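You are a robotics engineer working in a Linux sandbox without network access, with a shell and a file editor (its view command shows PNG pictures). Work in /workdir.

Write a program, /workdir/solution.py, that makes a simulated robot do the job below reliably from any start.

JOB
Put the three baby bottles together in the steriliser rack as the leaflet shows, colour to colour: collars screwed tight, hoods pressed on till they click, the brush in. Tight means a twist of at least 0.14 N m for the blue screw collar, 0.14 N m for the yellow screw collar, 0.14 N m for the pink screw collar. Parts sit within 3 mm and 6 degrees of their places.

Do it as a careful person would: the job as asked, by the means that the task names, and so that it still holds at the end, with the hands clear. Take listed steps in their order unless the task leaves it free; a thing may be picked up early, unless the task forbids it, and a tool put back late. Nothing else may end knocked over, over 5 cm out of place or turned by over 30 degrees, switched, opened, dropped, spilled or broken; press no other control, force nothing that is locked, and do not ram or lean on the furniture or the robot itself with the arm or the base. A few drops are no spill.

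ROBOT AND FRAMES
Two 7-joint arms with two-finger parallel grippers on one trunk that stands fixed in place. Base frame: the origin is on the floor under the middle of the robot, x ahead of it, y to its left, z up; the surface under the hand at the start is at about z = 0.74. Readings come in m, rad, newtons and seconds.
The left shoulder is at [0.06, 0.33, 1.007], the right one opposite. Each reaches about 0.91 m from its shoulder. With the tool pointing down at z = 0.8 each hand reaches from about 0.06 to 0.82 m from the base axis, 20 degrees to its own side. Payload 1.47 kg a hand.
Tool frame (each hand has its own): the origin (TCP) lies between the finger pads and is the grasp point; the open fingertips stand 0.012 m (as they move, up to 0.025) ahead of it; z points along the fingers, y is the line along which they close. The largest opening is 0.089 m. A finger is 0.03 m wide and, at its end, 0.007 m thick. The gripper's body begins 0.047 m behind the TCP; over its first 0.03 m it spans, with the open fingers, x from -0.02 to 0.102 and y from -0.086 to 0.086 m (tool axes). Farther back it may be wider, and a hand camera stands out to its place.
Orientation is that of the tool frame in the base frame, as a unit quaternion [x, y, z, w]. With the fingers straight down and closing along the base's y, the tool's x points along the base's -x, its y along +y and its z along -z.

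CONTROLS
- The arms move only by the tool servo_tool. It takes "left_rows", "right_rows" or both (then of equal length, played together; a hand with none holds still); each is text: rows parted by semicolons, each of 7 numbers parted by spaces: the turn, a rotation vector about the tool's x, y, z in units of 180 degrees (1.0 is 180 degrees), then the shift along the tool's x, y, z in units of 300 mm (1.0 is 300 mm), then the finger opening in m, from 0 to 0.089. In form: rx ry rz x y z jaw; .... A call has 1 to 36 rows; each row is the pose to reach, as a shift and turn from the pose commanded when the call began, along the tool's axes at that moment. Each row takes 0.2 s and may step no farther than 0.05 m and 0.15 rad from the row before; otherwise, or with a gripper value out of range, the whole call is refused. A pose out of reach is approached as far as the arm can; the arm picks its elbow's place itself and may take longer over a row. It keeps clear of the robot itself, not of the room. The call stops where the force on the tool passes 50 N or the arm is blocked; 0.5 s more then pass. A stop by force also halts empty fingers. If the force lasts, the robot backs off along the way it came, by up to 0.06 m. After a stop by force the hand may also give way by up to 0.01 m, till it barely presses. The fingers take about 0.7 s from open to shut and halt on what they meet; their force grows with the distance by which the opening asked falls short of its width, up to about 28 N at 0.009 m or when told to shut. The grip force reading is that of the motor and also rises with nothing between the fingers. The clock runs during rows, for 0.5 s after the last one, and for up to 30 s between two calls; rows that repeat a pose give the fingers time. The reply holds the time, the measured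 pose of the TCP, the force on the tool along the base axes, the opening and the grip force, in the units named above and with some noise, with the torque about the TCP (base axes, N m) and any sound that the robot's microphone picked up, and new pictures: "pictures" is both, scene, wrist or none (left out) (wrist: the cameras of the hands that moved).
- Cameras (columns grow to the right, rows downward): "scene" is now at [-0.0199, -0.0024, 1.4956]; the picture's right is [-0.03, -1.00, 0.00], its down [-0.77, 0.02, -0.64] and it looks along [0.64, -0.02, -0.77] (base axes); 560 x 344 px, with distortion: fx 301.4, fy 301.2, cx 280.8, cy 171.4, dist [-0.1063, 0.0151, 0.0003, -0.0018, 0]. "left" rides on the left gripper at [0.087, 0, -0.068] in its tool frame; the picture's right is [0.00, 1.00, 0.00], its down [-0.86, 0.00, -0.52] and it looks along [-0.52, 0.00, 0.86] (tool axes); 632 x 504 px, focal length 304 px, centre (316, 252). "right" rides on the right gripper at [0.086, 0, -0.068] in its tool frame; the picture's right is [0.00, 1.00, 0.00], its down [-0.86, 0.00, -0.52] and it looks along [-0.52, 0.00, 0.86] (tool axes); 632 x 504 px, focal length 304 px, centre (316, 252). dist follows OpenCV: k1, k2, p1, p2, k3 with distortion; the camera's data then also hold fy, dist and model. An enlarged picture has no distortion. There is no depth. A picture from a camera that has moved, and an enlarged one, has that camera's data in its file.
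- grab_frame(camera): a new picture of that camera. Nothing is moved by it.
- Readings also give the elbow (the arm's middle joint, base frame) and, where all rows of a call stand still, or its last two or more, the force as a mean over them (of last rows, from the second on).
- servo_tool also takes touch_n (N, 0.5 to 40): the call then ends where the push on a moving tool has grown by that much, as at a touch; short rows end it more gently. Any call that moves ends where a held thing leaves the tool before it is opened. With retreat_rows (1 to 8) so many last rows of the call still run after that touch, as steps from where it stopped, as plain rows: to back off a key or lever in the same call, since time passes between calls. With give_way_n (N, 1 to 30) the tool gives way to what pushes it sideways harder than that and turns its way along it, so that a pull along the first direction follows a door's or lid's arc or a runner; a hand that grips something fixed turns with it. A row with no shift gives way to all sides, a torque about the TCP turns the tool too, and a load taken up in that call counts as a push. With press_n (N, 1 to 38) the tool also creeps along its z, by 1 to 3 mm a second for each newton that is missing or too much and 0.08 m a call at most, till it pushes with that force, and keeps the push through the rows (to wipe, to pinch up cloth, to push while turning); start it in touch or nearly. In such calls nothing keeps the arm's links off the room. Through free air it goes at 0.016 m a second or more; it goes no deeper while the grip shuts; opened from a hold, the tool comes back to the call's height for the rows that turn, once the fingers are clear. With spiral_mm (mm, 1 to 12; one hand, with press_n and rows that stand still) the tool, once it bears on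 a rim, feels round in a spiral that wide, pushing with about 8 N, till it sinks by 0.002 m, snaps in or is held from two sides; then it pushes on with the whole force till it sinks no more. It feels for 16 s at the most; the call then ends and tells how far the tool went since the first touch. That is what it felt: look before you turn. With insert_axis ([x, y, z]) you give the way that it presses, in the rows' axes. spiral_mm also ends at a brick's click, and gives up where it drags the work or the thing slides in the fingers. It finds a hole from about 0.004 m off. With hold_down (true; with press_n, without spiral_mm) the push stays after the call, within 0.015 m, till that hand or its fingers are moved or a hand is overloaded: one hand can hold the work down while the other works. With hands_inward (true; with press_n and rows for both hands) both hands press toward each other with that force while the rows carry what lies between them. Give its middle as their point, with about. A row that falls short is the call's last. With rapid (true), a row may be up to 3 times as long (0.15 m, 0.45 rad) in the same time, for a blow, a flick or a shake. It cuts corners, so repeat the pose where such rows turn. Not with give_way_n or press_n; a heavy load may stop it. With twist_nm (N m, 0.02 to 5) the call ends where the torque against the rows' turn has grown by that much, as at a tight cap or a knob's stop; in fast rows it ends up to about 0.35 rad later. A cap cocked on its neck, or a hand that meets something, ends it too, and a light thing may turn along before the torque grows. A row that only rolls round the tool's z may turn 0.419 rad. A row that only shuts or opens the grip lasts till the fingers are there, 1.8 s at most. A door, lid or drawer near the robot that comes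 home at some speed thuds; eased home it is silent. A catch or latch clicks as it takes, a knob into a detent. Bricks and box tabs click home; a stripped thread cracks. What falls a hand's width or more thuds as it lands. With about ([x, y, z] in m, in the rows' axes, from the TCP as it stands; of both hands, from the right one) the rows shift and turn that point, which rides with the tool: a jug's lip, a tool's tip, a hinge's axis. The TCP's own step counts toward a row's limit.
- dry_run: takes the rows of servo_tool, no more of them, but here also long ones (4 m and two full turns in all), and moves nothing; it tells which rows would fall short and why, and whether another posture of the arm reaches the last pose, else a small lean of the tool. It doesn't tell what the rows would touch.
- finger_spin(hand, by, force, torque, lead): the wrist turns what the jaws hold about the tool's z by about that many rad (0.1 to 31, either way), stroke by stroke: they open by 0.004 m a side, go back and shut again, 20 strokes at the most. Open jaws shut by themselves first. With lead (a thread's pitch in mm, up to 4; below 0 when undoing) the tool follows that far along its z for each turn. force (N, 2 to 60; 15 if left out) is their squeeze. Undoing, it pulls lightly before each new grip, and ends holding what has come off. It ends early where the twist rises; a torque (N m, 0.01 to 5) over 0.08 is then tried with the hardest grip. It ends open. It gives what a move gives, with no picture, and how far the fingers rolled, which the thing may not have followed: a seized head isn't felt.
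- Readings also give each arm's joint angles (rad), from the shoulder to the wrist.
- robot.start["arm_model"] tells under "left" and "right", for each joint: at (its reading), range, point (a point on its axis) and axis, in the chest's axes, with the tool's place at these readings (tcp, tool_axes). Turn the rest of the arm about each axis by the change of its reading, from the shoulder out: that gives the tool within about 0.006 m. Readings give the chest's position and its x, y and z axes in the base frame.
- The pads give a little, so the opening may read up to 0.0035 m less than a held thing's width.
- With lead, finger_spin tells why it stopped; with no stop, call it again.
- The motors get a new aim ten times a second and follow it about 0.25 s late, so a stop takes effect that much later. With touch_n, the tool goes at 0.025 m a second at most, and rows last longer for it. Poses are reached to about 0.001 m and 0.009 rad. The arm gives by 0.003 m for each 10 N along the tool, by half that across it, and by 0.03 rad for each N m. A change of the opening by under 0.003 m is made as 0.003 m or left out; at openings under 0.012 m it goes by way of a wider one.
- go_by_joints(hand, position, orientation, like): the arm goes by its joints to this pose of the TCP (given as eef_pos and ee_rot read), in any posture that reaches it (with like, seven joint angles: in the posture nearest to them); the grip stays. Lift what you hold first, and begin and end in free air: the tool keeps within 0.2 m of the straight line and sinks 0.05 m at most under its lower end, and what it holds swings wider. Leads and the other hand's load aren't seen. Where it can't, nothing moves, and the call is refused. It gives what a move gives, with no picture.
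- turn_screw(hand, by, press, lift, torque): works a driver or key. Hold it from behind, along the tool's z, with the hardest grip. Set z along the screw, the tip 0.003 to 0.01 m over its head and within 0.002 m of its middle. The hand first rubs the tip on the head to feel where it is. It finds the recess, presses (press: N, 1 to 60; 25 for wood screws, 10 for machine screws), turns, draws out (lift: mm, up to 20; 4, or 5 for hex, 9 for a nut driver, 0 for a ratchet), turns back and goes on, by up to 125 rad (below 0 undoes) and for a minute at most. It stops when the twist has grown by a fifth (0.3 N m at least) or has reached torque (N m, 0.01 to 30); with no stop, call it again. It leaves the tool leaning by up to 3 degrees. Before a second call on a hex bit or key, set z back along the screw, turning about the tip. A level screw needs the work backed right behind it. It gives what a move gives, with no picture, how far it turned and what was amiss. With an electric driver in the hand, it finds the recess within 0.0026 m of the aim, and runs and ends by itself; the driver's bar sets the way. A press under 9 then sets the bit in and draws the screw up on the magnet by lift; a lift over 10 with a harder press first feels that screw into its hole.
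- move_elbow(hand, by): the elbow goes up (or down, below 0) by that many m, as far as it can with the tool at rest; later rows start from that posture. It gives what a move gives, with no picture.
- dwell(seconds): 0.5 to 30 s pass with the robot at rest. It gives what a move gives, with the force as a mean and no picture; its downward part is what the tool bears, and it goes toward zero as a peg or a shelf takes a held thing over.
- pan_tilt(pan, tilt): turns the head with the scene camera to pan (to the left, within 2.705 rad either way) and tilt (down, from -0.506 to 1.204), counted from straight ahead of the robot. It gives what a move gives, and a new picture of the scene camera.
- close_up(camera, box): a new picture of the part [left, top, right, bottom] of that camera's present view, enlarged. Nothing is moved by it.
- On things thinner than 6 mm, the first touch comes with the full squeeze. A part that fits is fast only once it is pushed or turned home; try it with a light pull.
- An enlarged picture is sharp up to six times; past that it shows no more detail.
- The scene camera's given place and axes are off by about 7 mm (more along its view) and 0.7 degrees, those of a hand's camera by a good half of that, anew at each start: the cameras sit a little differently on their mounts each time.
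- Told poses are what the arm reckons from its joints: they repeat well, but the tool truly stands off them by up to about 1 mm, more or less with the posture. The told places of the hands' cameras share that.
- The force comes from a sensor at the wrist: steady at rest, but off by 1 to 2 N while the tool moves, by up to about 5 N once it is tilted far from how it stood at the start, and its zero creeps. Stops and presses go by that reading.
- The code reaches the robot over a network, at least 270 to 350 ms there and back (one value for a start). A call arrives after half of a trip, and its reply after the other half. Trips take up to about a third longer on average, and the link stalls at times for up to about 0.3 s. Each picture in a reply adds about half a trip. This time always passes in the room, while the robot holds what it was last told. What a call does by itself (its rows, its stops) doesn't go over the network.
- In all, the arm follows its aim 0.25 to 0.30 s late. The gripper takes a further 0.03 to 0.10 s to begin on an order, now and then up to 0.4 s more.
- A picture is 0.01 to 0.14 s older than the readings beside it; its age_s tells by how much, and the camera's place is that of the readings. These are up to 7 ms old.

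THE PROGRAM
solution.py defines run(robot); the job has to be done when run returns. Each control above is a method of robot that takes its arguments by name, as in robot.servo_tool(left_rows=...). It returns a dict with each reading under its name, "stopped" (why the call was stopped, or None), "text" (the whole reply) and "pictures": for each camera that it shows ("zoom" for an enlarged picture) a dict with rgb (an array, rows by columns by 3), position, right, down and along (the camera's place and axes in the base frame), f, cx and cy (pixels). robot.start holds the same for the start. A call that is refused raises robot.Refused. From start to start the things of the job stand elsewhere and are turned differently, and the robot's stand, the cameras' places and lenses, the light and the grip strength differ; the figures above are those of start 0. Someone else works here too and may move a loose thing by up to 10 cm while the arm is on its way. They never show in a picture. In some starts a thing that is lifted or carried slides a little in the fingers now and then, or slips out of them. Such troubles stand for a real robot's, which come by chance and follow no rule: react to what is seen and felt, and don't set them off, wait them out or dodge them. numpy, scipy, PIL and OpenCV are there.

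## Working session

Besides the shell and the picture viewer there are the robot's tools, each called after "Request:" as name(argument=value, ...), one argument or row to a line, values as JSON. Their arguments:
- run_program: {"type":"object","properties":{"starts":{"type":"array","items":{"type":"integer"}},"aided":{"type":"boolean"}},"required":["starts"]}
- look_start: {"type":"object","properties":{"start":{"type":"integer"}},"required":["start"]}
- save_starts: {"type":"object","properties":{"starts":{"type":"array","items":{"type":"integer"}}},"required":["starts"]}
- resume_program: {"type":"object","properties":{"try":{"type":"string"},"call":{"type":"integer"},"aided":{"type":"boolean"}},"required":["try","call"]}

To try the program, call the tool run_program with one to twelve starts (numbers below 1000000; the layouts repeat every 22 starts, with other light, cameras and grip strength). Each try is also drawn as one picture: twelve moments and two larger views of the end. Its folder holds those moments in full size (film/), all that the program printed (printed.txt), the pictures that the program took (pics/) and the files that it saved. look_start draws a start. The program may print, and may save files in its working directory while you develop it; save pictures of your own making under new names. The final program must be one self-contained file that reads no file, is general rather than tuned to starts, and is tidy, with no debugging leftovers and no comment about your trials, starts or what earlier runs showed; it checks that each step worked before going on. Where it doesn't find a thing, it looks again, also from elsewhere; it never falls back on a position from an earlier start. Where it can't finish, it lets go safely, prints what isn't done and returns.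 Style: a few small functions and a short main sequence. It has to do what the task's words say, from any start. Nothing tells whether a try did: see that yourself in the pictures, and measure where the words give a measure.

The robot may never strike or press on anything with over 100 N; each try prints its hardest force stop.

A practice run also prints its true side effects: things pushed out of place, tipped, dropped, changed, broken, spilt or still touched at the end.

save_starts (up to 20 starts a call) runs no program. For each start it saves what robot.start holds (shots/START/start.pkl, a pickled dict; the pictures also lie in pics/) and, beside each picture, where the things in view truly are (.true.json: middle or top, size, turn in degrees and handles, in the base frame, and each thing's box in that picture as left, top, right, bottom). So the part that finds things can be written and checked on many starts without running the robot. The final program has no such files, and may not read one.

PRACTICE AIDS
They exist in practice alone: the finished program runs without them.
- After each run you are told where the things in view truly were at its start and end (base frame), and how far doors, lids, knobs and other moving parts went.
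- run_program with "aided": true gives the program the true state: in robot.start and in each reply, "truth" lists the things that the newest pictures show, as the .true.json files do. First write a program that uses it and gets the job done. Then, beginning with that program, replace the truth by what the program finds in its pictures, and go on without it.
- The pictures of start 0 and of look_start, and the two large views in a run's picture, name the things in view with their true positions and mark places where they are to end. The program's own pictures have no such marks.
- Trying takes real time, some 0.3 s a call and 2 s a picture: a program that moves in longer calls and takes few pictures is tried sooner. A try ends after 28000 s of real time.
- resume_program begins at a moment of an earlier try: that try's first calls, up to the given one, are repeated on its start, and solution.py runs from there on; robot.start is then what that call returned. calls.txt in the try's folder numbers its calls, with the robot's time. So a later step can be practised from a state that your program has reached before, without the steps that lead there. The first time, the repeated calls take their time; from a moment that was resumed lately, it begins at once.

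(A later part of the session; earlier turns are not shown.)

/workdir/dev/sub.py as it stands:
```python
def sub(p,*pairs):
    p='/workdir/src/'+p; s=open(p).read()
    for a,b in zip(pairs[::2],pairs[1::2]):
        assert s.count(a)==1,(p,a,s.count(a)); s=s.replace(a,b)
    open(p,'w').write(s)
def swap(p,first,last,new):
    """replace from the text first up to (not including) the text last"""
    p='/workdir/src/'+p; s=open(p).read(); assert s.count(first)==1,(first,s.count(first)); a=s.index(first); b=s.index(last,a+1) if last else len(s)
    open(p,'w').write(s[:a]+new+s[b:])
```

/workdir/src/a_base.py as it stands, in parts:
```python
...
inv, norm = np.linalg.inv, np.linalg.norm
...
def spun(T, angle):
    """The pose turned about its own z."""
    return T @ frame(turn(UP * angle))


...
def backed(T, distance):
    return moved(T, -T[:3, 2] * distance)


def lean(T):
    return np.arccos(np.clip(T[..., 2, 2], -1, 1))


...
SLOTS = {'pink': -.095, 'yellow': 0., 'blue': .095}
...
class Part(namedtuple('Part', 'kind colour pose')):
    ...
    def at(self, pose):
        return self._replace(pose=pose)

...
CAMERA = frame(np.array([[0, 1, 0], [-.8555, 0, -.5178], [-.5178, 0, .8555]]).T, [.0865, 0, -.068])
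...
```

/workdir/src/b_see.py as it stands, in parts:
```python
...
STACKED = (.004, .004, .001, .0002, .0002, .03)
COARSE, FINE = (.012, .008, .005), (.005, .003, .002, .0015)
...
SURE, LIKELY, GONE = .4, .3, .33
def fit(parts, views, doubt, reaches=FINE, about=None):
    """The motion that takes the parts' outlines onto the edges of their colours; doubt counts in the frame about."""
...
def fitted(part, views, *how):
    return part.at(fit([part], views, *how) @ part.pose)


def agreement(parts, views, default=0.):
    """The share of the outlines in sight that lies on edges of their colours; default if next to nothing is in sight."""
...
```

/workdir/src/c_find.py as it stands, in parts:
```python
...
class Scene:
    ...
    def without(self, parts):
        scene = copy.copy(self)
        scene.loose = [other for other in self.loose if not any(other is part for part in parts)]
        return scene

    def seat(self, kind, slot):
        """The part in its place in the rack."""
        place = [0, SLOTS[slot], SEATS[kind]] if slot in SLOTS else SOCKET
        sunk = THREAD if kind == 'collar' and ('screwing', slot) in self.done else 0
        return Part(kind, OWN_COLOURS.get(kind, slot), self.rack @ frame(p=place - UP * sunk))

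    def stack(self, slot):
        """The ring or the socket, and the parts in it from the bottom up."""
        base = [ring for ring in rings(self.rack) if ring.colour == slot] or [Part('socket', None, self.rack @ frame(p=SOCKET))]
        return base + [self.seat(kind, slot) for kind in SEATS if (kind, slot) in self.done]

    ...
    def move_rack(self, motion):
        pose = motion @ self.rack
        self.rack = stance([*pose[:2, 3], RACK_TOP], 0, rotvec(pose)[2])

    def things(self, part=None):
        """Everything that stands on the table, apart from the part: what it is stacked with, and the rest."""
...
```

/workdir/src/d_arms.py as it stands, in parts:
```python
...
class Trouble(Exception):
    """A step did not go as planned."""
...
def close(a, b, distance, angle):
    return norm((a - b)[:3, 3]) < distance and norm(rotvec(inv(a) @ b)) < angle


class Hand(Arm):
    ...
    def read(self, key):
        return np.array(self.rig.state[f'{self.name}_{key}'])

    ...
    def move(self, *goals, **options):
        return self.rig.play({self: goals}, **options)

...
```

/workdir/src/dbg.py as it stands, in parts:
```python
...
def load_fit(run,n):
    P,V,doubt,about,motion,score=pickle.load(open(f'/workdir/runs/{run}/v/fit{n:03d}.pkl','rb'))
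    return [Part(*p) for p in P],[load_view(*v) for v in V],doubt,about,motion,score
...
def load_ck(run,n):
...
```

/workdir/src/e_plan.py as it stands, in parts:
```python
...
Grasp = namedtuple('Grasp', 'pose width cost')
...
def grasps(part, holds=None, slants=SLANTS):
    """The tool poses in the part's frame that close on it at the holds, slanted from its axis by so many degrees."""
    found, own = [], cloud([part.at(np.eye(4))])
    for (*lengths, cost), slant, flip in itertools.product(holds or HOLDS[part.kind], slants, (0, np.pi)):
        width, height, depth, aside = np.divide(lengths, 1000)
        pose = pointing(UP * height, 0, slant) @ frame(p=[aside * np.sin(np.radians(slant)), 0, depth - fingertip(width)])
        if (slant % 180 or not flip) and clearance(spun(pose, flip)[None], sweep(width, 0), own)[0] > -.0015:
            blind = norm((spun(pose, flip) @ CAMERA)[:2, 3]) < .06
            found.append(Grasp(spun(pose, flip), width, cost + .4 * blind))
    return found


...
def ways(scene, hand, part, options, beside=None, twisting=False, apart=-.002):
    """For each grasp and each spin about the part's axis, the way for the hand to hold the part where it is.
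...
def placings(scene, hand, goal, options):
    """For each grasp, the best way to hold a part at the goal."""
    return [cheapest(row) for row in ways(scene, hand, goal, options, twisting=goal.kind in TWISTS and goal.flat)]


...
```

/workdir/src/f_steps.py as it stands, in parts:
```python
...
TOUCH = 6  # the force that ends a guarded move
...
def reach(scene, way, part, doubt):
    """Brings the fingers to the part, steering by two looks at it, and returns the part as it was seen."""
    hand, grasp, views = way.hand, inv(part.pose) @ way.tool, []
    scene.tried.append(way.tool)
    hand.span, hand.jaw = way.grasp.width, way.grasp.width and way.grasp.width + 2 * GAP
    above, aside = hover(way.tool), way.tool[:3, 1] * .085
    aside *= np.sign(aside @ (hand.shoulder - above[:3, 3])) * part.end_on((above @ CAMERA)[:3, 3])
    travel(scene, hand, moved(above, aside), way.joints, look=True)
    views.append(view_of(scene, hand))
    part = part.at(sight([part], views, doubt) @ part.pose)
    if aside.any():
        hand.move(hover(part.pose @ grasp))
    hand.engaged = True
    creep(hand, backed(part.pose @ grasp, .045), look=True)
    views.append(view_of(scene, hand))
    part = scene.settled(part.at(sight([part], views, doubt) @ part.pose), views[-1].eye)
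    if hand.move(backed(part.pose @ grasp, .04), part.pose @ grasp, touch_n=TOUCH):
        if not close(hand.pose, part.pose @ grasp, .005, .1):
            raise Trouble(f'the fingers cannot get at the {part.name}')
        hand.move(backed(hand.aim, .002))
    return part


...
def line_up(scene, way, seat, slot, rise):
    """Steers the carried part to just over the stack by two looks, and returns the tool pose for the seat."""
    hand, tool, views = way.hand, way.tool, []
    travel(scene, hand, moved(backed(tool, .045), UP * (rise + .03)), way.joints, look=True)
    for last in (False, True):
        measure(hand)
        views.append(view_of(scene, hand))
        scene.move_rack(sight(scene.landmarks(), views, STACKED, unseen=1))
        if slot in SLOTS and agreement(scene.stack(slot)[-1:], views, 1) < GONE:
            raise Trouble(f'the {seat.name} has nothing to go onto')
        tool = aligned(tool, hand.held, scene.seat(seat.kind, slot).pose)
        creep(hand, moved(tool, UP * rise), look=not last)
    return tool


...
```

```bash
cd /workdir; ls runs/046_start34/ck_01* runs/046_start36/ck_01* | tr '\n' ' '; grep "== teat" runs/046_start3[46]/trace.txt; src/py <<'E'
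for run,n,slot in [('047_start58',165,'blue'),('047_start57',178,'blue'),('047_start45',171,'pink'),('047_start60',181,'blue')]:
    sc,rig=load_ck(run,n); seat=sc.seat('teat',slot)
    for part in [p for p in sc.loose if p.kind=='teat']:
        print(run,part.middle,part.pose[:3,2])
        for hand in rig.hands:
            takes=[t for t in map(cheapest,ways(sc,hand,part,grasps(part),apart=.001)) if t.cost<np.inf]
            puts=placings(sc.without([part]),hand,seat,[t.grasp for t in takes]) if takes else []
            print('  ',hand.name,' '.join(f"w{t.grasp.width*1000:.0f}/sl{180-np.degrees(lean(t.grasp.pose)):.0f}/ez{(t.grasp.pose@CAMERA)[2,3]*1000:.0f}:{t.cost:.1f}+{p.cost:.1f}" for t,p in zip(takes,puts)))
E
```

```text
runs/046_start34/ck_0113.pkl runs/046_start34/ck_0127.pkl runs/046_start34/ck_0141.pkl runs/046_start34/ck_0162.pkl runs/046_start34/ck_0177.pkl runs/046_start34/ck_0193.pkl runs/046_start36/ck_0110.pkl runs/046_start36/ck_0125.pkl runs/046_start36/ck_0140.pkl runs/046_start36/ck_0160.pkl runs/046_start36/ck_0179.pkl runs/046_start36/ck_0194.pkl runs/046_start34/trace.txt:    == teat yellow #113 t=368.3 real=624
runs/046_start34/trace.txt:    == teat pink #127 t=409.4 real=689
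runs/046_start34/trace.txt:    == teat blue #141 t=448.7 real=762
runs/046_start34/trace.txt:    == teat pink #162 t=517.4 real=865
runs/046_start34/trace.txt:    == teat blue #177 t=574.1 real=939
runs/046_start36/trace.txt:    == teat yellow #110 t=356.4 real=499
runs/046_start36/trace.txt:    == teat pink #125 t=401.1 real=580
runs/046_start36/trace.txt:    == teat blue #140 t=441.7 real=635
runs/046_start36/trace.txt:    == teat blue #194 t=642.3 real=993
047_start58 [0.7931 0.4881 0.7661] [0.4907 0.0163 0.8712]
   left w30/sl45/ez143:1.3+1.6 w30/sl60/ez141:1.4+2.2 w30/sl60/ez-9:1.5+1.3 w30/sl75/ez131:2.1+3.4 w30/sl90/ez112:2.4+3.7 w11/sl45/ez160:1.5+2.6
   right 
047_start57 [0.7906 0.3763 0.7679] [0.5955 0.0001 0.8033]
   left w30/sl45/ez143:1.1+1.6 w30/sl60/ez141:1.0+2.2 w30/sl60/ez-9:1.2+1.3 w30/sl75/ez131:1.7+2.9 w30/sl75/ez-37:1.3+1.9 w30/sl90/ez112:1.9+3.2 w30/sl97/ez100:2.4+3.6 w11/sl45/ez160:1.8+2.5
   right 
047_start45 [0.414  0.3314 0.7535] [-0.9361  0.133  -0.3256]
   left w30/sl105/ez-82:0.9+inf w30/sl120/ez-96:0.6+inf w30/sl97/ez-72:2.1+3.4
   right w30/sl105/ez85:1.9+inf w30/sl105/ez-82:1.6+inf w30/sl120/ez53:2.2+inf w30/sl120/ez-96:2.3+inf
047_start45 [0.7922 0.3509 0.7685] [0.5    0.0008 0.866 ]
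   left w30/sl45/ez143:1.1+1.5 w30/sl45/ez20:1.2+0.9 w30/sl60/ez141:1.4+2.2 w30/sl60/ez-9:2.1+1.4 w30/sl75/ez131:2.2+2.9 w11/sl45/ez160:1.5+2.5
   right 
047_start60 [0.7958 0.3997 0.7675] [0.3808 0.0044 0.9247]
   left w30/sl30/ez136:1.2+1.0 w30/sl45/ez143:0.7+1.6 w30/sl45/ez20:1.4+0.8 w30/sl60/ez141:1.6+2.2 w30/sl60/ez-9:1.3+1.3 w30/sl75/ez131:2.2+2.8 w11/sl30/ez156:2.2+1.9 w11/sl45/ez160:1.7+2.5 w11/sl45/ez38:1.8+1.8
   right 
```

```bash
cd /workdir; cat > dev/owntop.py <<'E'
import glob,re,os
R=[]
for run in sorted(glob.glob('/workdir/runs/04[567]*')):
    name=os.path.basename(run)
    for job in re.split(r'\n    == ',open(run+'/trace.txt').read())[1:]:
        if not job.startswith('teat'): continue
        L=job.split('TROUBLE')[0].split('\n'); f=[int(re.search(r'fit(\d+)',l)[1]) for l in L if 'yellow bottle n=2' in l]
        if not f: continue
        slant=int(re.findall(r'slant=(\d+)',job.split('TROUBLE')[0])[-1])
        P,V,doubt,about,motion,score=load_fit(name,f[-1]); P=[p.at(motion@p.pose) for p in P]
        H,HV,*_=load_fit(name,f[-1]-4); v=V[-1]; held=v.things[-1]
        top=min([p for p in P if p.kind=='vent'],key=lambda p:norm((p.middle-held.middle)[:2]),default=None)
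        if top is None or norm((top.middle-held.middle)[:2])>.01: continue
        def err(p,n):
            T=[t for w in V for t in w.truth or [] if t['name'].endswith(n)] if n!='teat' else [t for t in v.truth if t['name'].endswith(n)]
            return min(((p.middle-t['centre'])[:2] for t in T),key=norm)*1000 if T else np.full(2,np.nan)
        eh=err(held,'teat'); row=[slant,*(eh-err(top,'tube'))]
        for vs,db in((V,(.001,.001,.0003,.0002,.0002,.01)),(V[-1:],(.001,.001,.0003,.0002,.0002,.01)),(V,STACKED)):
            row+=list(eh-err(fitted(top,vs,db,FINE[1:]),'tube'))
        R.append(row+[agreement([top],V[-1:],-1)])
R=np.array(R); R=R[np.abs(R[:,1:3]).max(1)<6]
for lo,hi in((0,10),(10,40),(40,50),(50,70),(70,120)):
    r=R[(R[:,0]>=lo)&(R[:,0]<hi)]; print(lo,hi,len(r),*[np.round(np.percentile(norm(r[:,i:i+2],axis=1),[50,90,100]),1) for i in (1,3,5,7)],np.round(np.percentile(r[:,-1],[0,50]),2))
E
cat dev/owntop.py|src/py
```

```text
0 10 51 [1.1 1.9 2.8] [1.  1.5 2. ] [0.9 1.6 2. ] [1.  1.6 2.1] [0.11 0.45]
10 40 30 [1.  2.1 2.3] [0.6 1.3 2.5] [0.8 1.5 2.3] [0.5 1.4 2.5] [-0.02  0.41]
40 50 5 [0.6 1.1 1.4] [1.1 1.4 1.5] [0.9 1.4 1.4] [1.4 1.6 1.7] [-1.    0.37]
50 70 4 [2.6 3.8 4.1] [1.1 2.2 2.5] [1.5 2.7 2.9] [0.9 2.1 2.4] [0.15 0.3 ]
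70 120 7 [0.9 1.7 1.8] [0.8 1.8 3. ] [0.8 1.4 1.7] [0.6 1.3 1.6] [-1.    0.18]
```

```bash
cd /workdir; cat > dev/owntop2.py <<'E'
import glob,re,os
NAMES={'bottle':'bottle','vent':'tube','teat':'teat','collar':'collar','hood':'hood'}
for kind,below in KS:
  R=[]
  for run in sorted(glob.glob('/workdir/runs/04[567]*')):
    name=os.path.basename(run)
    for job in re.split(r'\n    == ',open(run+'/trace.txt').read())[1:]:
        if not job.startswith(kind): continue
        L=job.split('TROUBLE')[0].split('\n'); H=[int(re.search(r'fit(\d+)',l)[1]) for l in L if ' held ' in l and 'fit' in l]
        if len(H)<12: continue
        n=H[11]+1; slant=int(re.findall(r'slant=(\d+)',job.split('TROUBLE')[0])[1 if 0 else 0])
        P,V,doubt,about,motion,score=load_fit(name,n); P=[p.at(motion@p.pose) for p in P]
        if len(V)!=2: continue
        v=V[-1]; held=v.things[-1]
        top=min([p for p in P if p.kind==below],key=lambda p:norm((p.middle-held.middle)[:2]),default=None)
        if top is None or norm((top.middle-held.middle)[:2])>.01: continue
        def err(p,n,vs):
            T=[t for w in vs for t in w.truth or [] if t['name'].endswith(n)]
            return min(((p.middle-t['centre'])[:2] for t in T),key=norm)*1000 if T else np.full(2,np.nan)
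        eh=err(held,NAMES[kind],[v]); e=lambda p:min([err(p,n,V) for n in ('bottle','tube','collar')],key=lambda x:np.nan_to_num(norm(x),nan=1e9))
        row=[slant,*(eh-e(top))]
        for vs,db in((V,(.001,.001,.0003,.0002,.0002,.01)),(V,STACKED)):
            row+=list(eh-e(fitted(top,vs,db,FINE[1:])))
        R.append(row+[agreement([top],V,-1)])
  R=np.array(R); R=R[np.abs(R[:,1:3]).max(1)<6]
  for lo,hi in((0,10),(10,40),(40,70),(70,180)):
    r=R[(R[:,0]>=lo)&(R[:,0]<hi)]
    if len(r): print(kind,lo,hi,len(r),*[np.round(np.percentile(norm(r[:,i:i+2],axis=1),[50,90,100]),1) for i in (1,3,5)],np.round(np.percentile(r[:,-1],[0,50]),2))
E
((echo "KS=[('vent','bottle'),('hood','collar')]"; cat dev/owntop2.py)|src/py > /tmp/m1.txt 2>&1 &
(echo "KS=[('collar','teat'),('collar','bottle')]"; cat dev/owntop2.py)|src/py > /tmp/m2.txt 2>&1 ; wait); cat /tmp/m1.txt /tmp/m2.txt
```

```text
vent 0 10 31 [1.5 4.2 6.3] [2.1 4.6 6.3] [2.1 4.6 6.3] [-1.    0.35]
vent 10 40 1 [0.1 0.1 0.1] [0.1 0.1 0.1] [0.1 0.1 0.1] [-1. -1.]
vent 40 70 58 [0.8 1.6 2.5] [1.  1.6 2.5] [0.7 1.6 2.5] [-1.    0.48]
vent 70 180 19 [2.  5.2 5.5] [1.8 5.3 5.9] [1.7 3.6 6. ] [-1.   -0.02]
hood 0 10 59 [1.1 1.7 2.3] [0.9 1.5 2.1] [1.  1.6 2.2] [0.55 0.7 ]
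hood 10 40 32 [1.1 1.6 2.8] [0.8 1.5 2.4] [0.7 1.3 2.3] [0.5  0.67]
hood 40 70 2 [0.4 0.7 0.7] [0.8 1.  1.1] [1.  1.2 1.3] [0.66 0.66]
collar 0 10 51 [1.3 2.  2.5] [1.4 2.1 2.6] [1.7 2.3 2.6] [0.25 0.47]
collar 10 40 42 [0.8 1.3 2.3] [1.  1.6 2.1] [1.3 1.8 2.4] [0.28 0.47]
collar 0 10 51 [1.3 2.  2.5] [1.5 1.9 2.5] [1.5 1.9 2.5] [0.03 0.41]
collar 10 40 42 [0.8 1.3 2.3] [0.8 1.4 2.2] [0.8 1.2 1.6] [-1. -1.]
```

```bash
cd /workdir; python3 - <<'E'
exec(open('/workdir/dev/sub.py').read())
sub('f_steps.py',"""        if slot in SLOTS and agreement(scene.stack(slot)[-1:], views, 1) < GONE:
""","""        if seat.kind == 'teat':  # it has the least play, so it goes by its own vent
            scene.move_rack(fit(scene.stack(slot)[-1:], views, STACKED))
        if last and slot in SLOTS and agreement(scene.stack(slot)[-1:], views, 1) < GONE:
""")
sub('e_plan.py',"""            blind = norm((spun(pose, flip) @ CAMERA)[:2, 3]) < .06
            found.append(Grasp(spun(pose, flip), width, cost + .4 * blind))
""","""            x, y, z = (spun(pose, flip) @ CAMERA)[:3, 3]
            blind, edge_on = np.hypot(x, y) < .06, part.kind == 'teat' and abs(z) < .015  # poor views of the held part
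            found.append(Grasp(spun(pose, flip), width, cost + .4 * blind + edge_on))
""")
E
./t3 047_start60 152 182 170 | sed -n '/== teat blue/,$p' | head -50; grep "out of reach" runs/047_start60/trace.txt | cut -c1-420
```

```text
 == teat blue #166
#167 go_by {left} p=[0.7846,0.4005,0.9] F=[0.1,-0.8,0.3] w=0.04 
#168 {pic,l2} p=[0.7845,0.4,0.8998] F=[-0.5,-0.7,0.0] w=0.04 
 fit167 teat n=1 was=0.45 score=0.80 d=[6. 1.2 3.2] rot=9.9 err=[4.1 0.1 3.2] tilt 31.4/22
#169 {pic,l3,T6} p=[0.793,0.4008,0.8739] F=[-0.6,-0.6,0.1] w=0.04 left hand out of reach,approached as far as the arm can: row 1 (row 1: the arm is stretched; short by 0.
 fit168 teat n=2 was=0.82 score=0.83 d=[-0.3 -0.3 -0.2] rot=1.5 err=[ 3.8 -0.2 3. ] tilt 30.0/22
#170 {l3,T6} p=[0.7916,0.4007,0.8645] F=[-0.3,-0.7,0.2] w=0.04 left hand out of reach,approached as far as the arm can: row 1 (row 1: the arm is stretched; short by 0.018
#171 {l1} p=[0.7916,0.4006,0.8646] F=[-0.4,-0.8,0.3] w=0.0 
 TROUBLE the fingers missed the teat
#172 {l1} p=[0.7916,0.4006,0.8646] F=[-0.4,-0.7,0.2] w=0.04 
#173 {pic,l7} p=[0.788,0.4011,0.8834] F=[-0.4,-1.0,0.0] w=0.04 left hand out of reach,approached as far as the arm can: row 2 (row 2: the arm is stretched; short by 0.02 
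#174 {pic,l5} p=[0.7867,0.4009,0.8918] F=[-0.3,-0.4,0.4] w=0.04 left hand out of reach,approached as far as the arm can: row 1 (row 1: the arm is stretched; short by 0.01
#175 go_by {left} p=[0.3,0.4619,1.0602] F=[-0.3,-0.7,0.1] w=0.04 
 fit169 teat n=4 was=0.64 score=0.79 d=[ 0.5 -0.1 1.3] rot=0.2 err=[-0.9 -0. 1.3] tilt 0.2/0
 fit170 teat n=4 was=0.64 score=0.78 d=[ 0.3 -1. 2.2] rot=2.3 err=[-1.1 -0.9 2.2] tilt 2.3/0
 fit171 teat n=4 was=0.69 score=0.80 d=[ 0.6 -0.4 0.8] rot=0.1 err=[-1.8 0.7 0.8] tilt 0.1/0
 fit172 teat n=4 was=0.69 score=0.82 d=[ 0.7 -0.4 0.9] rot=0.7 err=[-1.6 0.7 0.9] tilt 0.7/0
 fit173 vent n=4 was=0.51 score=0.88 d=[ 1.6 -0.3 1.3] rot=0.1 err=[-1.6 -0.2 1.3] tilt 0.1/0
 fit174 vent n=4 was=0.51 score=0.89 d=[1.6 0.4 1.3] rot=2.1 err=[-1.6 0.5 1.3] tilt 2.1/0
 survey #181 rack [0.5417 0.0531 0.76 ] 7 loose; 9 done
 == teat blue #181
#182 go_by {right} p=[0.3002,-0.3578,1.0603] F=[-0.1,-0.3,-0.3] w=0.0888 
#169 t=497.5 real=665 servo {'pictures': 'wrist', 'left_rows': 3, 'touch_n': 6} p=[0.793, 0.4008, 0.8739] F=[-0.6, -0.6, 0.1] M=[0.1, -0.1, 0.02] w=0.04 g=0.0 q=[-0.1, 1.22, -0.02, 0.41, 0.04, 1.42, -0.12] left hand out of reach, approached as far as the arm can: row 1 (row 1: the arm is stretched; short by 0.009 m and 0.017 rad)
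#170 t=499.0 real=667 servo {'left_rows': 3, 'touch_n': 6} p=[0.7916, 0.4007, 0.8645] F=[-0.3, -0.7, 0.2] M=[0.1, -0.05, 0.04] w=0.04 g=0.1 q=[-0.1, 1.25, -0.02, 0.38, 0.04, 1.44, -0.11] left hand out of reach, approached as far as the arm can: row 1 (row 1: the arm is stretched; short by 0.018 m and 0.035 rad)
#173 t=503.3 real=669 servo {'pictures': 'wrist', 'left_rows': 7} p=[0.788, 0.4011, 0.8834] F=[-0.4, -1.0, 0.0] M=[0.15, -0.05, 0.04] w=0.04 g=0.0 q=[-0.1, 1.23, -0.0, 0.37, 0.03, 1.47, -0.11] left hand out of reach, approached as far as the arm can: row 2 (row 2: the arm is stretched; short by 0.02 m and 0.0 rad)
#174 t=505.3 real=670 servo {'pictures': 'wrist', 'left_rows': 5} p=[0.7867, 0.4009, 0.8918] F=[-0.3, -0.4, 0.4] M=[0.07, -0.03, 0.03] w=0.04 g=0.0 q=[-0.11, 1.17, 0.02, 0.46, 0.0, 1.44, -0.1] left hand out of reach, approached as far as the arm can: row 1 (row 1: the arm is stretched; short by 0.01 m and 0.0 rad)
```

```bash
cd /workdir; ./t3 047_start54 7 40 170 | grep -v "^#.*go_by" | head -48; ./t3 047_start50 69 78 170; ./t3 047_start55 157 160 170; grep -A14 "survey #78" runs/047_start50/trace.txt | grep vent;  grep -A17 "survey #6" runs/047_start50/trace.txt | grep vent
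```

```text
#9 {pic,r2} p=[0.7338,-0.1458,0.9719] F=[-0.1,0.3,0.0] w=0.0316 
 fit1 brush n=1 was=0.47 score=0.73 d=[-1.7 0.4 0. ] rot=0.0 err=[-2. 1.9 0.1] tilt 0.0/0
#10 {r2} p=[0.7107,-0.0637,0.9724] F=[0.3,-0.3,-0.1] w=0.0316 
#11 {pic,r3,T6} p=[0.7188,-0.0607,0.8985] F=[0.3,0.2,0.2] w=0.0316 
 fit2 brush n=2 was=0.73 score=0.71 d=[-0.1 0.1 0. ] rot=0.0 err=[-2.1 2. 0.1] tilt 0.0/0
#12 {r2,T6} p=[0.73,-0.058,0.8541] F=[-0.1,0.0,-0.3] w=0.0316 
#13 {r1} p=[0.73,-0.058,0.8545] F=[-0.1,-0.1,0.1] w=0.0218 
#14 {pic,r4} p=[0.7305,-0.0579,0.9051] F=[0.2,0.1,-0.2] w=0.0218 
 fit3 held brush n=1 was=0.68 score=0.68 d=[0.2 0. 0.2] rot=0.1 err=[-1.5 1.2 0.8] tilt 0.2/0
 way right cost=0.1 w=0.022 slant=15 tilt=15 p=[0.6 0.0036 0.8623]
#15 {r3} p=[0.6774,-0.0798,1.0025] F=[-0.1,-0.2,-0.6] w=0.0 stopped in row 3: the held thing left the tool; the commanded pose is now the measured one
 TROUBLE stopped in row 3: the held thing left the tool; the commanded pose is now the measured one
#16 {r1} p=[0.6776,-0.0796,1.0026] F=[0.1,0.1,0.0] w=0.032 
#17 {pic,r7} p=[0.6574,-0.085,1.1201] F=[0.0,0.1,-0.1] w=0.032 
 survey #24 rack [0.5425 0.0532 0.76 ] 16 loose; 0 done
 == brush socket #24
#27 {pic,r2} p=[0.6348,-0.0106,0.9715] F=[0.4,0.1,0.3] w=0.0316 
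 fit7 brush n=1 was=0.68 score=0.68 d=[-0.3 -0.2 0. ] rot=0.0 err=[-0.7 0. 0.1] tilt 0.0/0
#28 {r2} p=[0.6765,-0.0835,0.9717] F=[0.0,0.6,-0.2] w=0.0316 
#29 {pic,r3,T6} p=[0.6854,-0.0822,0.8983] F=[0.0,0.1,-0.1] w=0.0316 
 fit8 brush n=2 was=0.68 score=0.68 d=[-0. 0. 0.] rot=0.0 err=[-0.7 0. 0.1] tilt 0.0/0
#30 {r2,T6} p=[0.6943,-0.0737,0.8544] F=[-0.1,0.0,0.3] w=0.0316 
#31 {r1} p=[0.6943,-0.0738,0.8545] F=[0.0,0.1,0.5] w=0.0221 
#32 {pic,r4} p=[0.6948,-0.0743,0.9049] F=[0.3,0.1,-0.5] w=0.0221 
 fit9 held brush n=1 was=0.31 score=0.66 d=[-0.8 0.2 0.4] rot=0.4 err=[-1. 0.7 0.8] tilt 0.4/0
 way right cost=0.2 w=0.022 slant=15 tilt=15 p=[0.6005 0.0037 0.8621]
#33 {r3} p=[0.6695,-0.0838,1.0052] F=[0.2,0.4,0.0] w=0.0221 
#35 {pic,r2} p=[0.5932,-0.0057,0.9632] F=[0.0,0.3,-0.2] w=0.0221 
 fit13 held brush n=1 was=0.69 score=0.69 d=[-0.1 -0. -0.2] rot=0.1 err=[-1.2 0.2 -0. ] tilt 0.3/0
 fit17 yellow ring n=1 was=0.50 score=0.75 d=[-0.6 0.4 0.2] rot=0.0 
#36 {pic,r3,T6} p=[0.6002,0.0047,0.8895] F=[0.1,0.0,-0.1] w=0.0221 
 fit18 held brush n=1 was=0.58 score=0.59 d=[0. 0.2 0. ] rot=0.0 err=[-1. 0.8 0.5] tilt 0.3/0
 fit22 yellow ring n=2 was=0.77 score=0.76 d=[-0.1 0.1 0.2] rot=0.0 
#37 {r1,T6} p=[0.6002,0.0046,0.8895] F=[0.2,0.1,0.1] w=0.0221 
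#38 {r18,T6} p=[0.6013,0.0045,0.8627] F=[0.1,-1.3,5.6] w=0.0221 
#39 {r1} p=[0.6012,0.0043,0.8626] F=[0.3,0.1,0.1] w=0.0316 
#40 {pic,r7} p=[0.5902,-0.0142,0.9755] F=[0.1,-0.1,-0.2] w=0.0316 
 == bottle yellow #40
#69 go_by {left} p=[0.5249,0.4133,0.9362] F=[0.1,0.4,0.1] w=0.0643 
#70 {pic,l2} p=[0.5247,0.4135,0.9362] F=[0.2,0.5,0.0] w=0.0496 
 fit71 vent n=1 was=0.63 score=0.82 d=[-0.9 -0.1 0. ] rot=0.0 err=[-0.1 0.4 0.6] tilt 0.0/0
#71 {pic,l3,T6} p=[0.5234,0.4136,0.8618] F=[0.1,0.5,0.1] w=0.0496 heard: thud
 fit72 vent n=2 was=0.42 score=0.42 d=[0. 0. 0.] rot=0.0 err=[-28.1 -44.6 23.6] tilt 0.0/74
 TROUBLE the vent is not where it was
#72 {l1} p=[0.5235,0.4137,0.8621] F=[0.1,0.5,0.2] w=0.0595 
#73 {pic,l7} p=[0.5238,0.4135,0.9818] F=[0.0,0.4,0.2] w=0.0595 
#74 go_by {left} p=[0.2998,0.4136,1.0598] F=[-0.2,0.3,0.1] w=0.0595 
#157 go_by {left} p=[0.5839,0.4082,0.905] F=[-0.4,-0.6,0.1] w=0.027 
#158 {pic,l2} p=[0.5839,0.4089,0.9056] F=[0.0,-0.2,0.6] w=0.0399 
 fit153 teat n=1 was=0.66 score=0.67 d=[0.3 0.2 0. ] rot=0.0 err=[-0.6 -0. 0.1] tilt 0.0/0
#159 {pic,l3,T6} p=[0.584,0.4091,0.8301] F=[0.0,-0.5,0.6] w=0.0399 
 fit154 teat n=2 was=0.36 score=0.36 d=[-0. 0. 0.] rot=0.0 err=[-43.6 28. 0.1] tilt 0.0/0
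 TROUBLE the teat is not where it was
#160 {l1} p=[0.5842,0.4092,0.8304] F=[0.0,-0.4,0.6] w=0.0502 
      vent [0.5248 0.4135 0.7776] tilt 0
      vent [0.6553 0.3049 0.7676] tilt 73
      vent [0.6623 0.0599 0.7655] tilt 72
```

```bash
cd /workdir; python3 - <<'E'
exec(open('/workdir/dev/sub.py').read())
sub('f_steps.py',"""    if hand.move(backed(part.pose @ grasp, .04), part.pose @ grasp, touch_n=TOUCH):
        if not close(hand.pose, part.pose @ grasp, .005, .1):
            raise Trouble(f'the fingers cannot get at the {part.name}')
        hand.move(backed(hand.aim, .002))
""","""    touched = hand.move(backed(part.pose @ grasp, .04), part.pose @ grasp, touch_n=TOUCH)
    if not close(hand.pose, part.pose @ grasp, .005, .1):
        raise Trouble(f'the fingers cannot get at the {part.name}')
    if touched:
        hand.move(backed(hand.aim, .002))
""")
E
src/build dev "MOST=8" "STOP='collar'"
```

```text
1607 lines
```

Request:
resume_program(
  try="047_start58",
  call=165,
  aided=true,
)

```text
start 58: the program ran to its end; ended at 530 s after 14 calls; force stops 0; side effects: none; picture: runs/050_start58/film.png
truly, at the start (base frame, m): blue baby bottle middle [0.721, -0.022, 0.808], turned -168.0 degrees; vent tube middle [0.608, 0.419, 0.766], turned 98.0 degrees; rubber teat middle [0.794, 0.489, 0.767], turned -91.0 degrees; yellow baby bottle middle [0.684, 0.519, 0.808], turned 34.0 degrees; vent tube middle [0.562, 0.567, 0.777], turned 59.0 degrees; rubber teat middle [0.439, 0.22, 0.767], turned 156.0 degrees; pink baby bottle middle [0.746, -0.226, 0.808], turned 136.0 degrees; vent tube middle [0.453, 0.306, 0.777], turned 79.0 degrees; rubber teat middle [0.748, 0.207, 0.773], turned -175.0 degrees; teat brush middle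 [0.74, -0.116, 0.808], turned -40.0 degrees; blue screw collar middle [0.446, -0.044, 0.763], turned 43.0 degrees; blue bottle hood middle [0.478, 0.42, 0.773], turned -7.0 degrees; yellow screw collar middle [0.577, -0.198, 0.766], turned -35.0 degrees; yellow bottle hood middle [0.623, -0.122, 0.773], turned 90.0 degrees; pink screw collar middle [0.581, -0.041, 0.766], turned 30.0 degrees; pink bottle hood middle [0.72, 0.403, 0.773], turned -101.0 degrees
truly, at the end (base frame, m): blue baby bottle middle [0.543, 0.248, 0.816], turned -150.0 degrees; rubber teat middle [0.543, 0.249, 0.897], turned -157.0 degrees; yellow baby bottle middle [0.543, 0.154, 0.816], turned -11.0 degrees; vent tube middle [0.543, 0.153, 0.851], turned -10.0 degrees; rubber teat middle [0.544, 0.153, 0.897], turned 94.0 degrees; pink baby bottle middle [0.543, 0.058, 0.816], turned 160.0 degrees; vent tube middle [0.543, 0.058, 0.851], turned 20.0 degrees; rubber teat middle [0.544, 0.058, 0.897], turned -164.0 degrees; teat brush middle [0.605, 0.106, 0.816], turned -1.0 degrees; blue screw collar middle [0.446, -0.044, 0.763], turned 43.0 degrees; blue bottle hood middle [0.478, 0.42, 0.773], turned -7.0 degrees; yellow screw collar middle [0.577, -0.198, 0.766], turned -35.0 degrees; yellow bottle hood middle [0.623, -0.122, 0.773], turned 90.0 degrees; pink screw collar middle [0.581, -0.041, 0.766], turned 30.0 degrees; pink bottle hood middle [0.72, 0.403, 0.773], turned -101.0 degrees; steriliser rack middle [0.565, 0.153, 0.77], turned -90.0 degrees
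resumed /workdir/runs/047_start58/ck_0165.pkl
real 41 s, sim 529.6 s
```

Request:
resume_program(
  try="047_start57",
  call=178,
  aided=true,
)

```text
start 57: the program ran to its end; ended at 730 s after 61 calls; force stops 0; side effects: none; picture: runs/051_start57/film.png
truly, at the start (base frame, m): blue baby bottle middle [0.681, -0.145, 0.808], turned -167.0 degrees; vent tube middle [0.727, 0.208, 0.766], turned 25.0 degrees; rubber teat middle [0.791, 0.376, 0.768], turned -178.0 degrees; yellow baby bottle middle [0.705, 0.129, 0.808], turned -87.0 degrees; vent tube middle [0.633, 0.176, 0.766], turned 92.0 degrees; rubber teat middle [0.577, 0.233, 0.773], turned -161.0 degrees; pink baby bottle middle [0.861, -0.3, 0.768], turned -90.0 degrees; vent tube middle [0.504, 0.237, 0.766], turned 90.0 degrees; rubber teat middle [0.675, 0.36, 0.773], turned 134.0 degrees; teat brush middle [0.756, -0.203, 0.808], turned -5.0 degrees; blue screw collar middle [0.446, -0.09, 0.763], turned 59.0 degrees; blue bottle hood middle [0.442, -0.001, 0.769], turned 154.0 degrees; yellow screw collar middle [0.579, -0.212, 0.766], turned 154.0 degrees; yellow bottle hood middle [0.488, -0.251, 0.773], turned -149.0 degrees; pink screw collar middle [0.674, 0.06, 0.766], turned -89.0 degrees; pink bottle hood middle [0.542, 0.374, 0.773], turned -62.0 degrees
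truly, at the end (base frame, m): blue baby bottle middle [0.543, 0.1, 0.816], turned -141.0 degrees; vent tube middle [0.543, 0.004, 0.851], turned -29.0 degrees; rubber teat middle [0.543, 0.1, 0.897], turned -159.0 degrees; yellow baby bottle middle [0.542, 0.005, 0.816], turned -109.0 degrees; vent tube middle [0.543, -0.09, 0.851], turned 105.0 degrees; rubber teat middle [0.542, 0.003, 0.897], turned 150.0 degrees; pink baby bottle middle [0.543, -0.09, 0.816], turned 24.0 degrees; vent tube middle [0.542, 0.1, 0.851], turned 178.0 degrees; rubber teat middle [0.544, -0.091, 0.897], turned 114.0 degrees; teat brush middle [0.604, -0.042, 0.816], turned 16.0 degrees; blue screw collar middle [0.446, -0.09, 0.763], turned 59.0 degrees; blue bottle hood middle [0.442, -0.001, 0.769], turned 154.0 degrees; yellow screw collar middle [0.579, -0.212, 0.766], turned 154.0 degrees; yellow bottle hood middle [0.488, -0.251, 0.773], turned -149.0 degrees; pink screw collar middle [0.674, 0.06, 0.766], turned -89.0 degrees; pink bottle hood middle [0.542, 0.374, 0.773], turned -62.0 degrees
resumed /workdir/runs/047_start57/ck_0178.pkl
('teat', 'blue'): the teat does not go in
real 212 s, sim 729.9 s
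```

```bash
cd /workdir; ./t3 050_start58 165 186 170 | grep -v go_by;  ./t3 051_start57 178 240 170 | grep -v go_by | grep -v "n=[34]"
```

```text
#167 {pic,l2} p=[0.7709,0.4857,0.8992] F=[0.0,0.2,0.0] w=0.0399 
 fit1 teat n=1 was=0.69 score=0.77 d=[-0.6 0.8 0.8] rot=3.6 err=[-1.6 -0.1 -0.1] tilt 25.8/28
#168 {pic,l3,T6} p=[0.7757,0.4886,0.8242] F=[0.2,0.3,0.1] w=0.0399 
 fit2 teat n=2 was=0.74 score=0.85 d=[0.7 0.8 5. ] rot=1.5 err=[-0.9 0.7 4.9] tilt 25.2/28
#169 {l2,T6} p=[0.7896,0.4902,0.7826] F=[-0.2,0.1,-0.3] w=0.0399 
#170 {l1} p=[0.7895,0.4903,0.7824] F=[0.0,0.2,-0.2] w=0.0207 
#171 {pic,l4} p=[0.7896,0.4897,0.8324] F=[0.2,0.3,-0.2] w=0.0207 
 fit3 held teat n=1 was=0.58 score=0.70 d=[0.7 0.5 0.5] rot=0.3 err=[-1.4 -0.3 0.4] tilt 25.5/27
 way left cost=1.2 w=0.030 slant=46 tilt=46 p=[0.5386 0.2558 0.9084]
#172 {l2} p=[0.771,0.4852,0.8818] F=[0.0,0.2,-0.1] w=0.0207 
#174 {pic,l2} p=[0.5232,0.2846,0.9926] F=[-0.7,-0.9,-0.5] w=0.0207 
 fit7 held teat n=1 was=0.63 score=0.74 d=[0.1 0.1 1.7] rot=0.1 err=[-0.5 1.1 2. ] tilt 0.1/2
 fit11 yellow bottle n=1 was=0.67 score=0.76 d=[-0.6 -0. -0.2] rot=0.0 err=[-0.7 -0.9 -0.2] tilt 0.0/0
#175 {pic,l3,T6} p=[0.5385,0.2551,0.9288] F=[-0.8,-1.0,-0.5] w=0.0207 
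 fit12 held teat n=1 was=0.71 score=0.73 d=[ 0.1 -0. 0.8] rot=0.0 err=[-0.1 1.5 3. ] tilt 0.2/2
 fit16 yellow bottle n=2 was=0.67 score=0.71 d=[0.3 0.7 0.3] rot=0.0 err=[-0.4 -0.5 0.3] tilt 0.0/0
#176 {l1,T6} p=[0.5385,0.2554,0.929] F=[-0.8,-0.9,-0.4] w=0.0207 
#177 {l1,T6} p=[0.5386,0.255,0.9212] F=[-0.6,-1.2,-0.4] w=0.0207 stopped in row 1: TOUCH
#178 {l1} p=[0.5378,0.2549,0.9214] F=[-0.7,-1.0,-0.3] w=0.0399 
#179 {pic,l7} p=[0.5111,0.3059,1.0178] F=[-0.8,-0.8,-0.7] w=0.0399 
 fit17 teat n=1 was=0.65 score=0.84 d=[-0.7 1.6 4.5] rot=0.0 err=[-1.2 0.4 4.5] tilt 0.0/0
 fit18 teat n=1 was=0.65 score=0.87 d=[0. 1.6 8.2] rot=3.5 err=[-0.4 0.4 8.2] tilt 3.5/0
#180 {pic,l2} p=[0.7814,0.3597,0.9002] F=[-0.5,-0.3,0.4] w=0.0399 
 fit1 teat n=1 was=0.76 score=0.79 d=[-0.3 0.4 -0.3] rot=1.6 err=[-0.7 0.7 -0.3] tilt 36.0/37
#181 {pic,l3,T6} p=[0.7847,0.3676,0.8262] F=[-0.4,-0.3,0.7] w=0.0399 
 fit2 teat n=2 was=0.82 score=0.84 d=[ 0.2 -0.5 2.2] rot=2.9 err=[-0.5 0.3 1.9] tilt 33.4/37
#182 {l2,T6} p=[0.7896,0.3747,0.7829] F=[-0.4,-0.1,0.6] w=0.0399 
#183 {l1} p=[0.7896,0.3749,0.7833] F=[-0.5,-0.1,0.9] w=0.0211 
#184 {pic,l4} p=[0.7897,0.3738,0.8329] F=[-0.2,-0.5,0.5] w=0.0211 
 fit3 held teat n=1 was=0.42 score=0.62 d=[0.2 0.4 1.2] rot=0.3 err=[-1.2 -0.2 0.8] tilt 33.7/37
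 way left cost=0.8 w=0.030 slant=36 tilt=36 p=[0.5397 0.1 0.9071]
#185 {l2} p=[0.7697,0.3738,0.8811] F=[0.0,-0.5,0.1] w=0.0208 
#187 {pic,l2} p=[0.5134,0.097,0.9963] F=[-0.5,0.2,0.4] w=0.0208 
 fit7 held teat n=1 was=0.64 score=0.73 d=[-0. 0.1 1.2] rot=0.1 err=[-5.6 -0.7 4.4] tilt 0.3/13
 fit11 yellow bottle n=1 was=0.50 score=0.70 d=[-0.9 -0.6 0.7] rot=0.0 err=[-0.2 -0.6 0.7] tilt 0.0/0
#188 {pic,l3,T6} p=[0.5386,0.0996,0.9288] F=[-0.9,0.1,0.6] w=0.0208 
 fit12 held teat n=1 was=0.71 score=0.71 d=[0.5 0.2 1. ] rot=0.1 err=[-4.9 0. 4.9] tilt 0.3/13
 fit16 yellow bottle n=2 was=0.63 score=0.69 d=[-0.2 -0.1 0.1] rot=0.0 err=[-0.3 -0.5 0.1] tilt 0.0/0
#189 {l1,T6} p=[0.5386,0.0994,0.9275] F=[-0.5,0.2,0.7] w=0.0208 
#190 {l1,T6} p=[0.5386,0.099,0.923] F=[0.1,-0.1,2.0] w=0.0211 stopped in row 1: TOUCH
#191 {l1} p=[0.5385,0.0993,0.9272] F=[-0.7,0.7,0.1] w=0.0208 
#192 {pic,l3} p=[0.5135,0.0961,0.9961] F=[-0.5,-0.1,0.3] w=0.0211 
 fit17 held teat n=1 was=0.71 score=0.73 d=[-0.1 -0. 0.2] rot=0.1 err=[-5.1 -0.5 5.4] tilt 0.5/13
 fit21 yellow bottle n=1 was=0.64 score=0.68 d=[-0.1 0.2 1.2] rot=0.0 err=[-0.4 -0.2 1.2] tilt 0.0/0
#193 {pic,l3,T6} p=[0.5373,0.0997,0.9268] F=[0.0,0.3,0.7] w=0.0208 
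 fit22 held teat n=1 was=0.72 score=0.75 d=[0.3 0.1 0.5] rot=0.1 err=[-3.9 0.2 5.6] tilt 0.4/13
 fit26 yellow bottle n=2 was=0.57 score=0.67 d=[ 0. -0.3 0.8] rot=0.0 err=[-0.3 -0.2 0.8] tilt 0.0/0
#194 {l1,T6} p=[0.5375,0.0999,0.9269] F=[-0.1,0.2,0.8] w=0.0208 
#195 {l1,T6} p=[0.5379,0.0992,0.9233] F=[-0.4,0.8,0.7] w=0.0211 stopped in row 1: TOUCH
#196 {l1} p=[0.5378,0.1001,0.9272] F=[-0.3,-0.1,0.7] w=0.0211 
#197 {pic,l3} p=[0.5129,0.0972,0.9966] F=[-0.4,0.0,0.8] w=0.0211 
 fit27 held teat n=1 was=0.74 score=0.74 d=[-0. -0. -0.1] rot=0.1 err=[-4.4 -0.4 5.4] tilt 0.4/12
 fit31 yellow bottle n=1 was=0.59 score=0.66 d=[ 0.3 -0.2 1.3] rot=0.0 err=[-0.3 -0.1 1.3] tilt 0.0/0
#198 {pic,l3,T6} p=[0.5368,0.101,0.9272] F=[-0.3,0.3,0.7] w=0.0211 
 fit32 held teat n=1 was=0.73 score=0.73 d=[0.2 0.1 0.1] rot=0.0 err=[-4.3 -0.4 6.1] tilt 0.4/12
 fit36 yellow bottle n=2 was=0.46 score=0.64 d=[-0.3 -0.6 1.1] rot=0.0 err=[-0.4 -0.1 1.1] tilt 0.0/0
#199 {l1,T6} p=[0.5383,0.0992,0.9261] F=[-0.3,0.0,0.9] w=0.0211 
#200 {l1,T6} p=[0.5377,0.0991,0.9229] F=[0.3,0.0,1.0] w=0.0208 stopped in row 1: TOUCH
#201 {l1} p=[0.5377,0.0995,0.9263] F=[-0.1,0.5,0.9] w=0.0208 
#202 {pic,l3} p=[0.5134,0.0971,0.9959] F=[-0.1,0.5,0.6] w=0.0211 
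 fit37 held teat n=1 was=0.70 score=0.74 d=[-0.5 -0.1 -0.9] rot=0.1 err=[-5.1 -0.5 5. ] tilt 0.4/12
 fit41 yellow bottle n=1 was=0.59 score=0.67 d=[ 0.2 -0.3 1.4] rot=0.0 err=[-0.2 0.2 1.4] tilt 0.0/0
#203 {pic,l3,T6} p=[0.5376,0.1015,0.9274] F=[-0.2,0.4,0.7] w=0.0208 
 fit42 held teat n=1 was=0.65 score=0.66 d=[0.4 0.1 0.4] rot=0.1 err=[-4.5 0. 4.8] tilt 0.4/12
 fit46 yellow bottle n=2 was=0.47 score=0.65 d=[-0.2 -0.5 1.1] rot=0.0 err=[-0.3 0.2 1.1] tilt 0.0/0
#204 {l1,T6} p=[0.538,0.0989,0.9255] F=[0.0,-0.2,0.3] w=0.0208 
#205 {l1,T6} p=[0.538,0.0991,0.9229] F=[-0.5,0.5,1.5] w=0.0208 stopped in row 1: TOUCH
#206 {l1} p=[0.5377,0.1002,0.9246] F=[-0.5,0.2,0.9] w=0.0208 
#207 {pic,l3} p=[0.5134,0.0957,0.9967] F=[0.0,0.2,0.7] w=0.0211 
 fit47 held teat n=1 was=0.68 score=0.74 d=[-0.5 -0.2 -0.9] rot=0.1 err=[-3.7 0.1 5.8] tilt 0.4/12
 fit51 yellow bottle n=1 was=0.53 score=0.67 d=[ 0.4 -0.4 1.8] rot=0.0 err=[0. 0.3 1.8] tilt 0.0/0
#208 {pic,l3,T6} p=[0.5377,0.101,0.9263] F=[-0.3,-0.1,0.6] w=0.0208 
 fit52 held teat n=1 was=0.71 score=0.73 d=[0.2 0.1 0.2] rot=0.0 err=[-4.2 -0.5 5.6] tilt 0.4/12
 fit56 yellow bottle n=2 was=0.45 score=0.64 d=[-0.3 -0.4 1.6] rot=0.0 err=[-0.1 0.1 1.6] tilt 0.0/0
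#209 {l1,T6} p=[0.5376,0.101,0.9262] F=[-0.3,-0.4,0.7] w=0.0208 
#210 {l1,T6} p=[0.5378,0.1003,0.9237] F=[-0.3,0.5,1.3] w=0.0208 stopped in row 1: TOUCH
#211 {l1} p=[0.5378,0.1005,0.9258] F=[-0.2,0.2,0.8] w=0.0208 
 TROUBLE the teat does not go in
 way left cost=2.8 w=0.030 slant=36 tilt=36 p=[0.6341 0.3203 0.7797]
#212 {l1} p=[0.537,0.1001,0.954] F=[-0.5,0.2,0.4] w=0.0208 
#214 {l3} p=[0.6334,0.3221,0.8302] F=[-0.5,0.0,0.4] w=0.0208 
#215 {l2,T6} p=[0.6332,0.3224,0.789] F=[-0.2,-0.1,0.5] w=0.0211 stopped in row 2: TOUCH
#216 {l1} p=[0.6332,0.3226,0.789] F=[-0.1,0.0,0.6] w=0.0399 
#217 {pic,l7} p=[0.6121,0.2803,0.8938] F=[-0.2,0.1,0.8] w=0.0399 
 survey #224 rack [0.5413 0.0056 0.76 ] 7 loose; 9 done
 == teat blue #224
#227 {pic,l2} p=[0.6345,0.3268,0.9064] F=[-0.3,0.0,0.8] w=0.0396 
 fit63 teat n=1 was=0.64 score=0.67 d=[ 0.1 -0.5 -0. ] rot=0.0 err=[-1.1 0.3 0.1] tilt 0.0/0
#228 {pic,l3,T6} p=[0.6342,0.3261,0.8312] F=[-0.4,-0.1,0.9] w=0.0396 
 fit64 teat n=2 was=0.72 score=0.75 d=[ 0.4 -0.3 0. ] rot=0.0 err=[-0.8 -0. 0.1] tilt 0.0/0
#229 {l2,T6} p=[0.6344,0.3263,0.7861] F=[-0.3,-0.1,0.9] w=0.0396 
#230 {l1} p=[0.6344,0.3261,0.7862] F=[-0.4,0.0,0.9] w=0.0211 
#231 {pic,l4} p=[0.6344,0.3261,0.8352] F=[-0.5,-0.4,0.9] w=0.0208 
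 fit65 held teat n=1 was=0.57 score=0.59 d=[0.6 0.1 0.4] rot=0.1 err=[-0.3 0.1 0.4] tilt 0.2/0
 way left cost=0.0 w=0.030 slant=0 tilt=0 p=[0.5411 0.1007 0.9098]
#232 {l1} p=[0.6345,0.326,0.8605] F=[-0.1,-0.1,0.8] w=0.0208 
#234 {pic,l2} p=[0.541,0.1003,1.0068] F=[-0.2,-0.1,0.5] w=0.0208 
 fit69 held teat n=1 was=0.61 score=0.61 d=[ 0.2 -0. 0.2] rot=0.1 err=[-0.5 0.2 0.2] tilt 0.3/0
 fit73 yellow bottle n=1 was=0.60 score=0.64 d=[ 0.8 -0.2 1. ] rot=0.0 err=[0.1 0.4 1. ] tilt 0.0/0
#235 {pic,l3,T6} p=[0.5409,0.1013,0.9316] F=[0.0,-0.3,0.7] w=0.0208 
 fit74 held teat n=1 was=0.58 score=0.58 d=[ 0.4 -0.1 0.3] rot=0.1 err=[0.8 0. 0.3] tilt 0.4/0
 fit78 yellow bottle n=2 was=0.46 score=0.60 d=[-0.1 -1.1 0.4] rot=0.0 err=[0.1 0. 0.4] tilt 0.0/0
#236 {l1,T6} p=[0.541,0.1013,0.9318] F=[-0.7,-0.4,0.8] w=0.0208 
#237 {l1,T6} p=[0.5421,0.1004,0.9229] F=[-0.1,-0.2,1.3] w=0.0208 stopped in row 1: TOUCH
#238 {l1} p=[0.5414,0.1011,0.9226] F=[-0.3,-0.5,1.2] w=0.0399 
#239 {pic,l7} p=[0.5417,0.1009,1.0426] F=[-0.3,-0.2,0.5] w=0.0399 
 fit79 teat n=1 was=0.64 score=0.65 d=[0.1 0.1 0.2] rot=0.1 err=[-0.7 0.8 0.2] tilt 0.1/0
 fit80 teat n=1 was=0.64 score=0.70 d=[ 0.9 -0.4 2.3] rot=1.7 err=[0.1 0.4 2.3] tilt 1.7/0
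```

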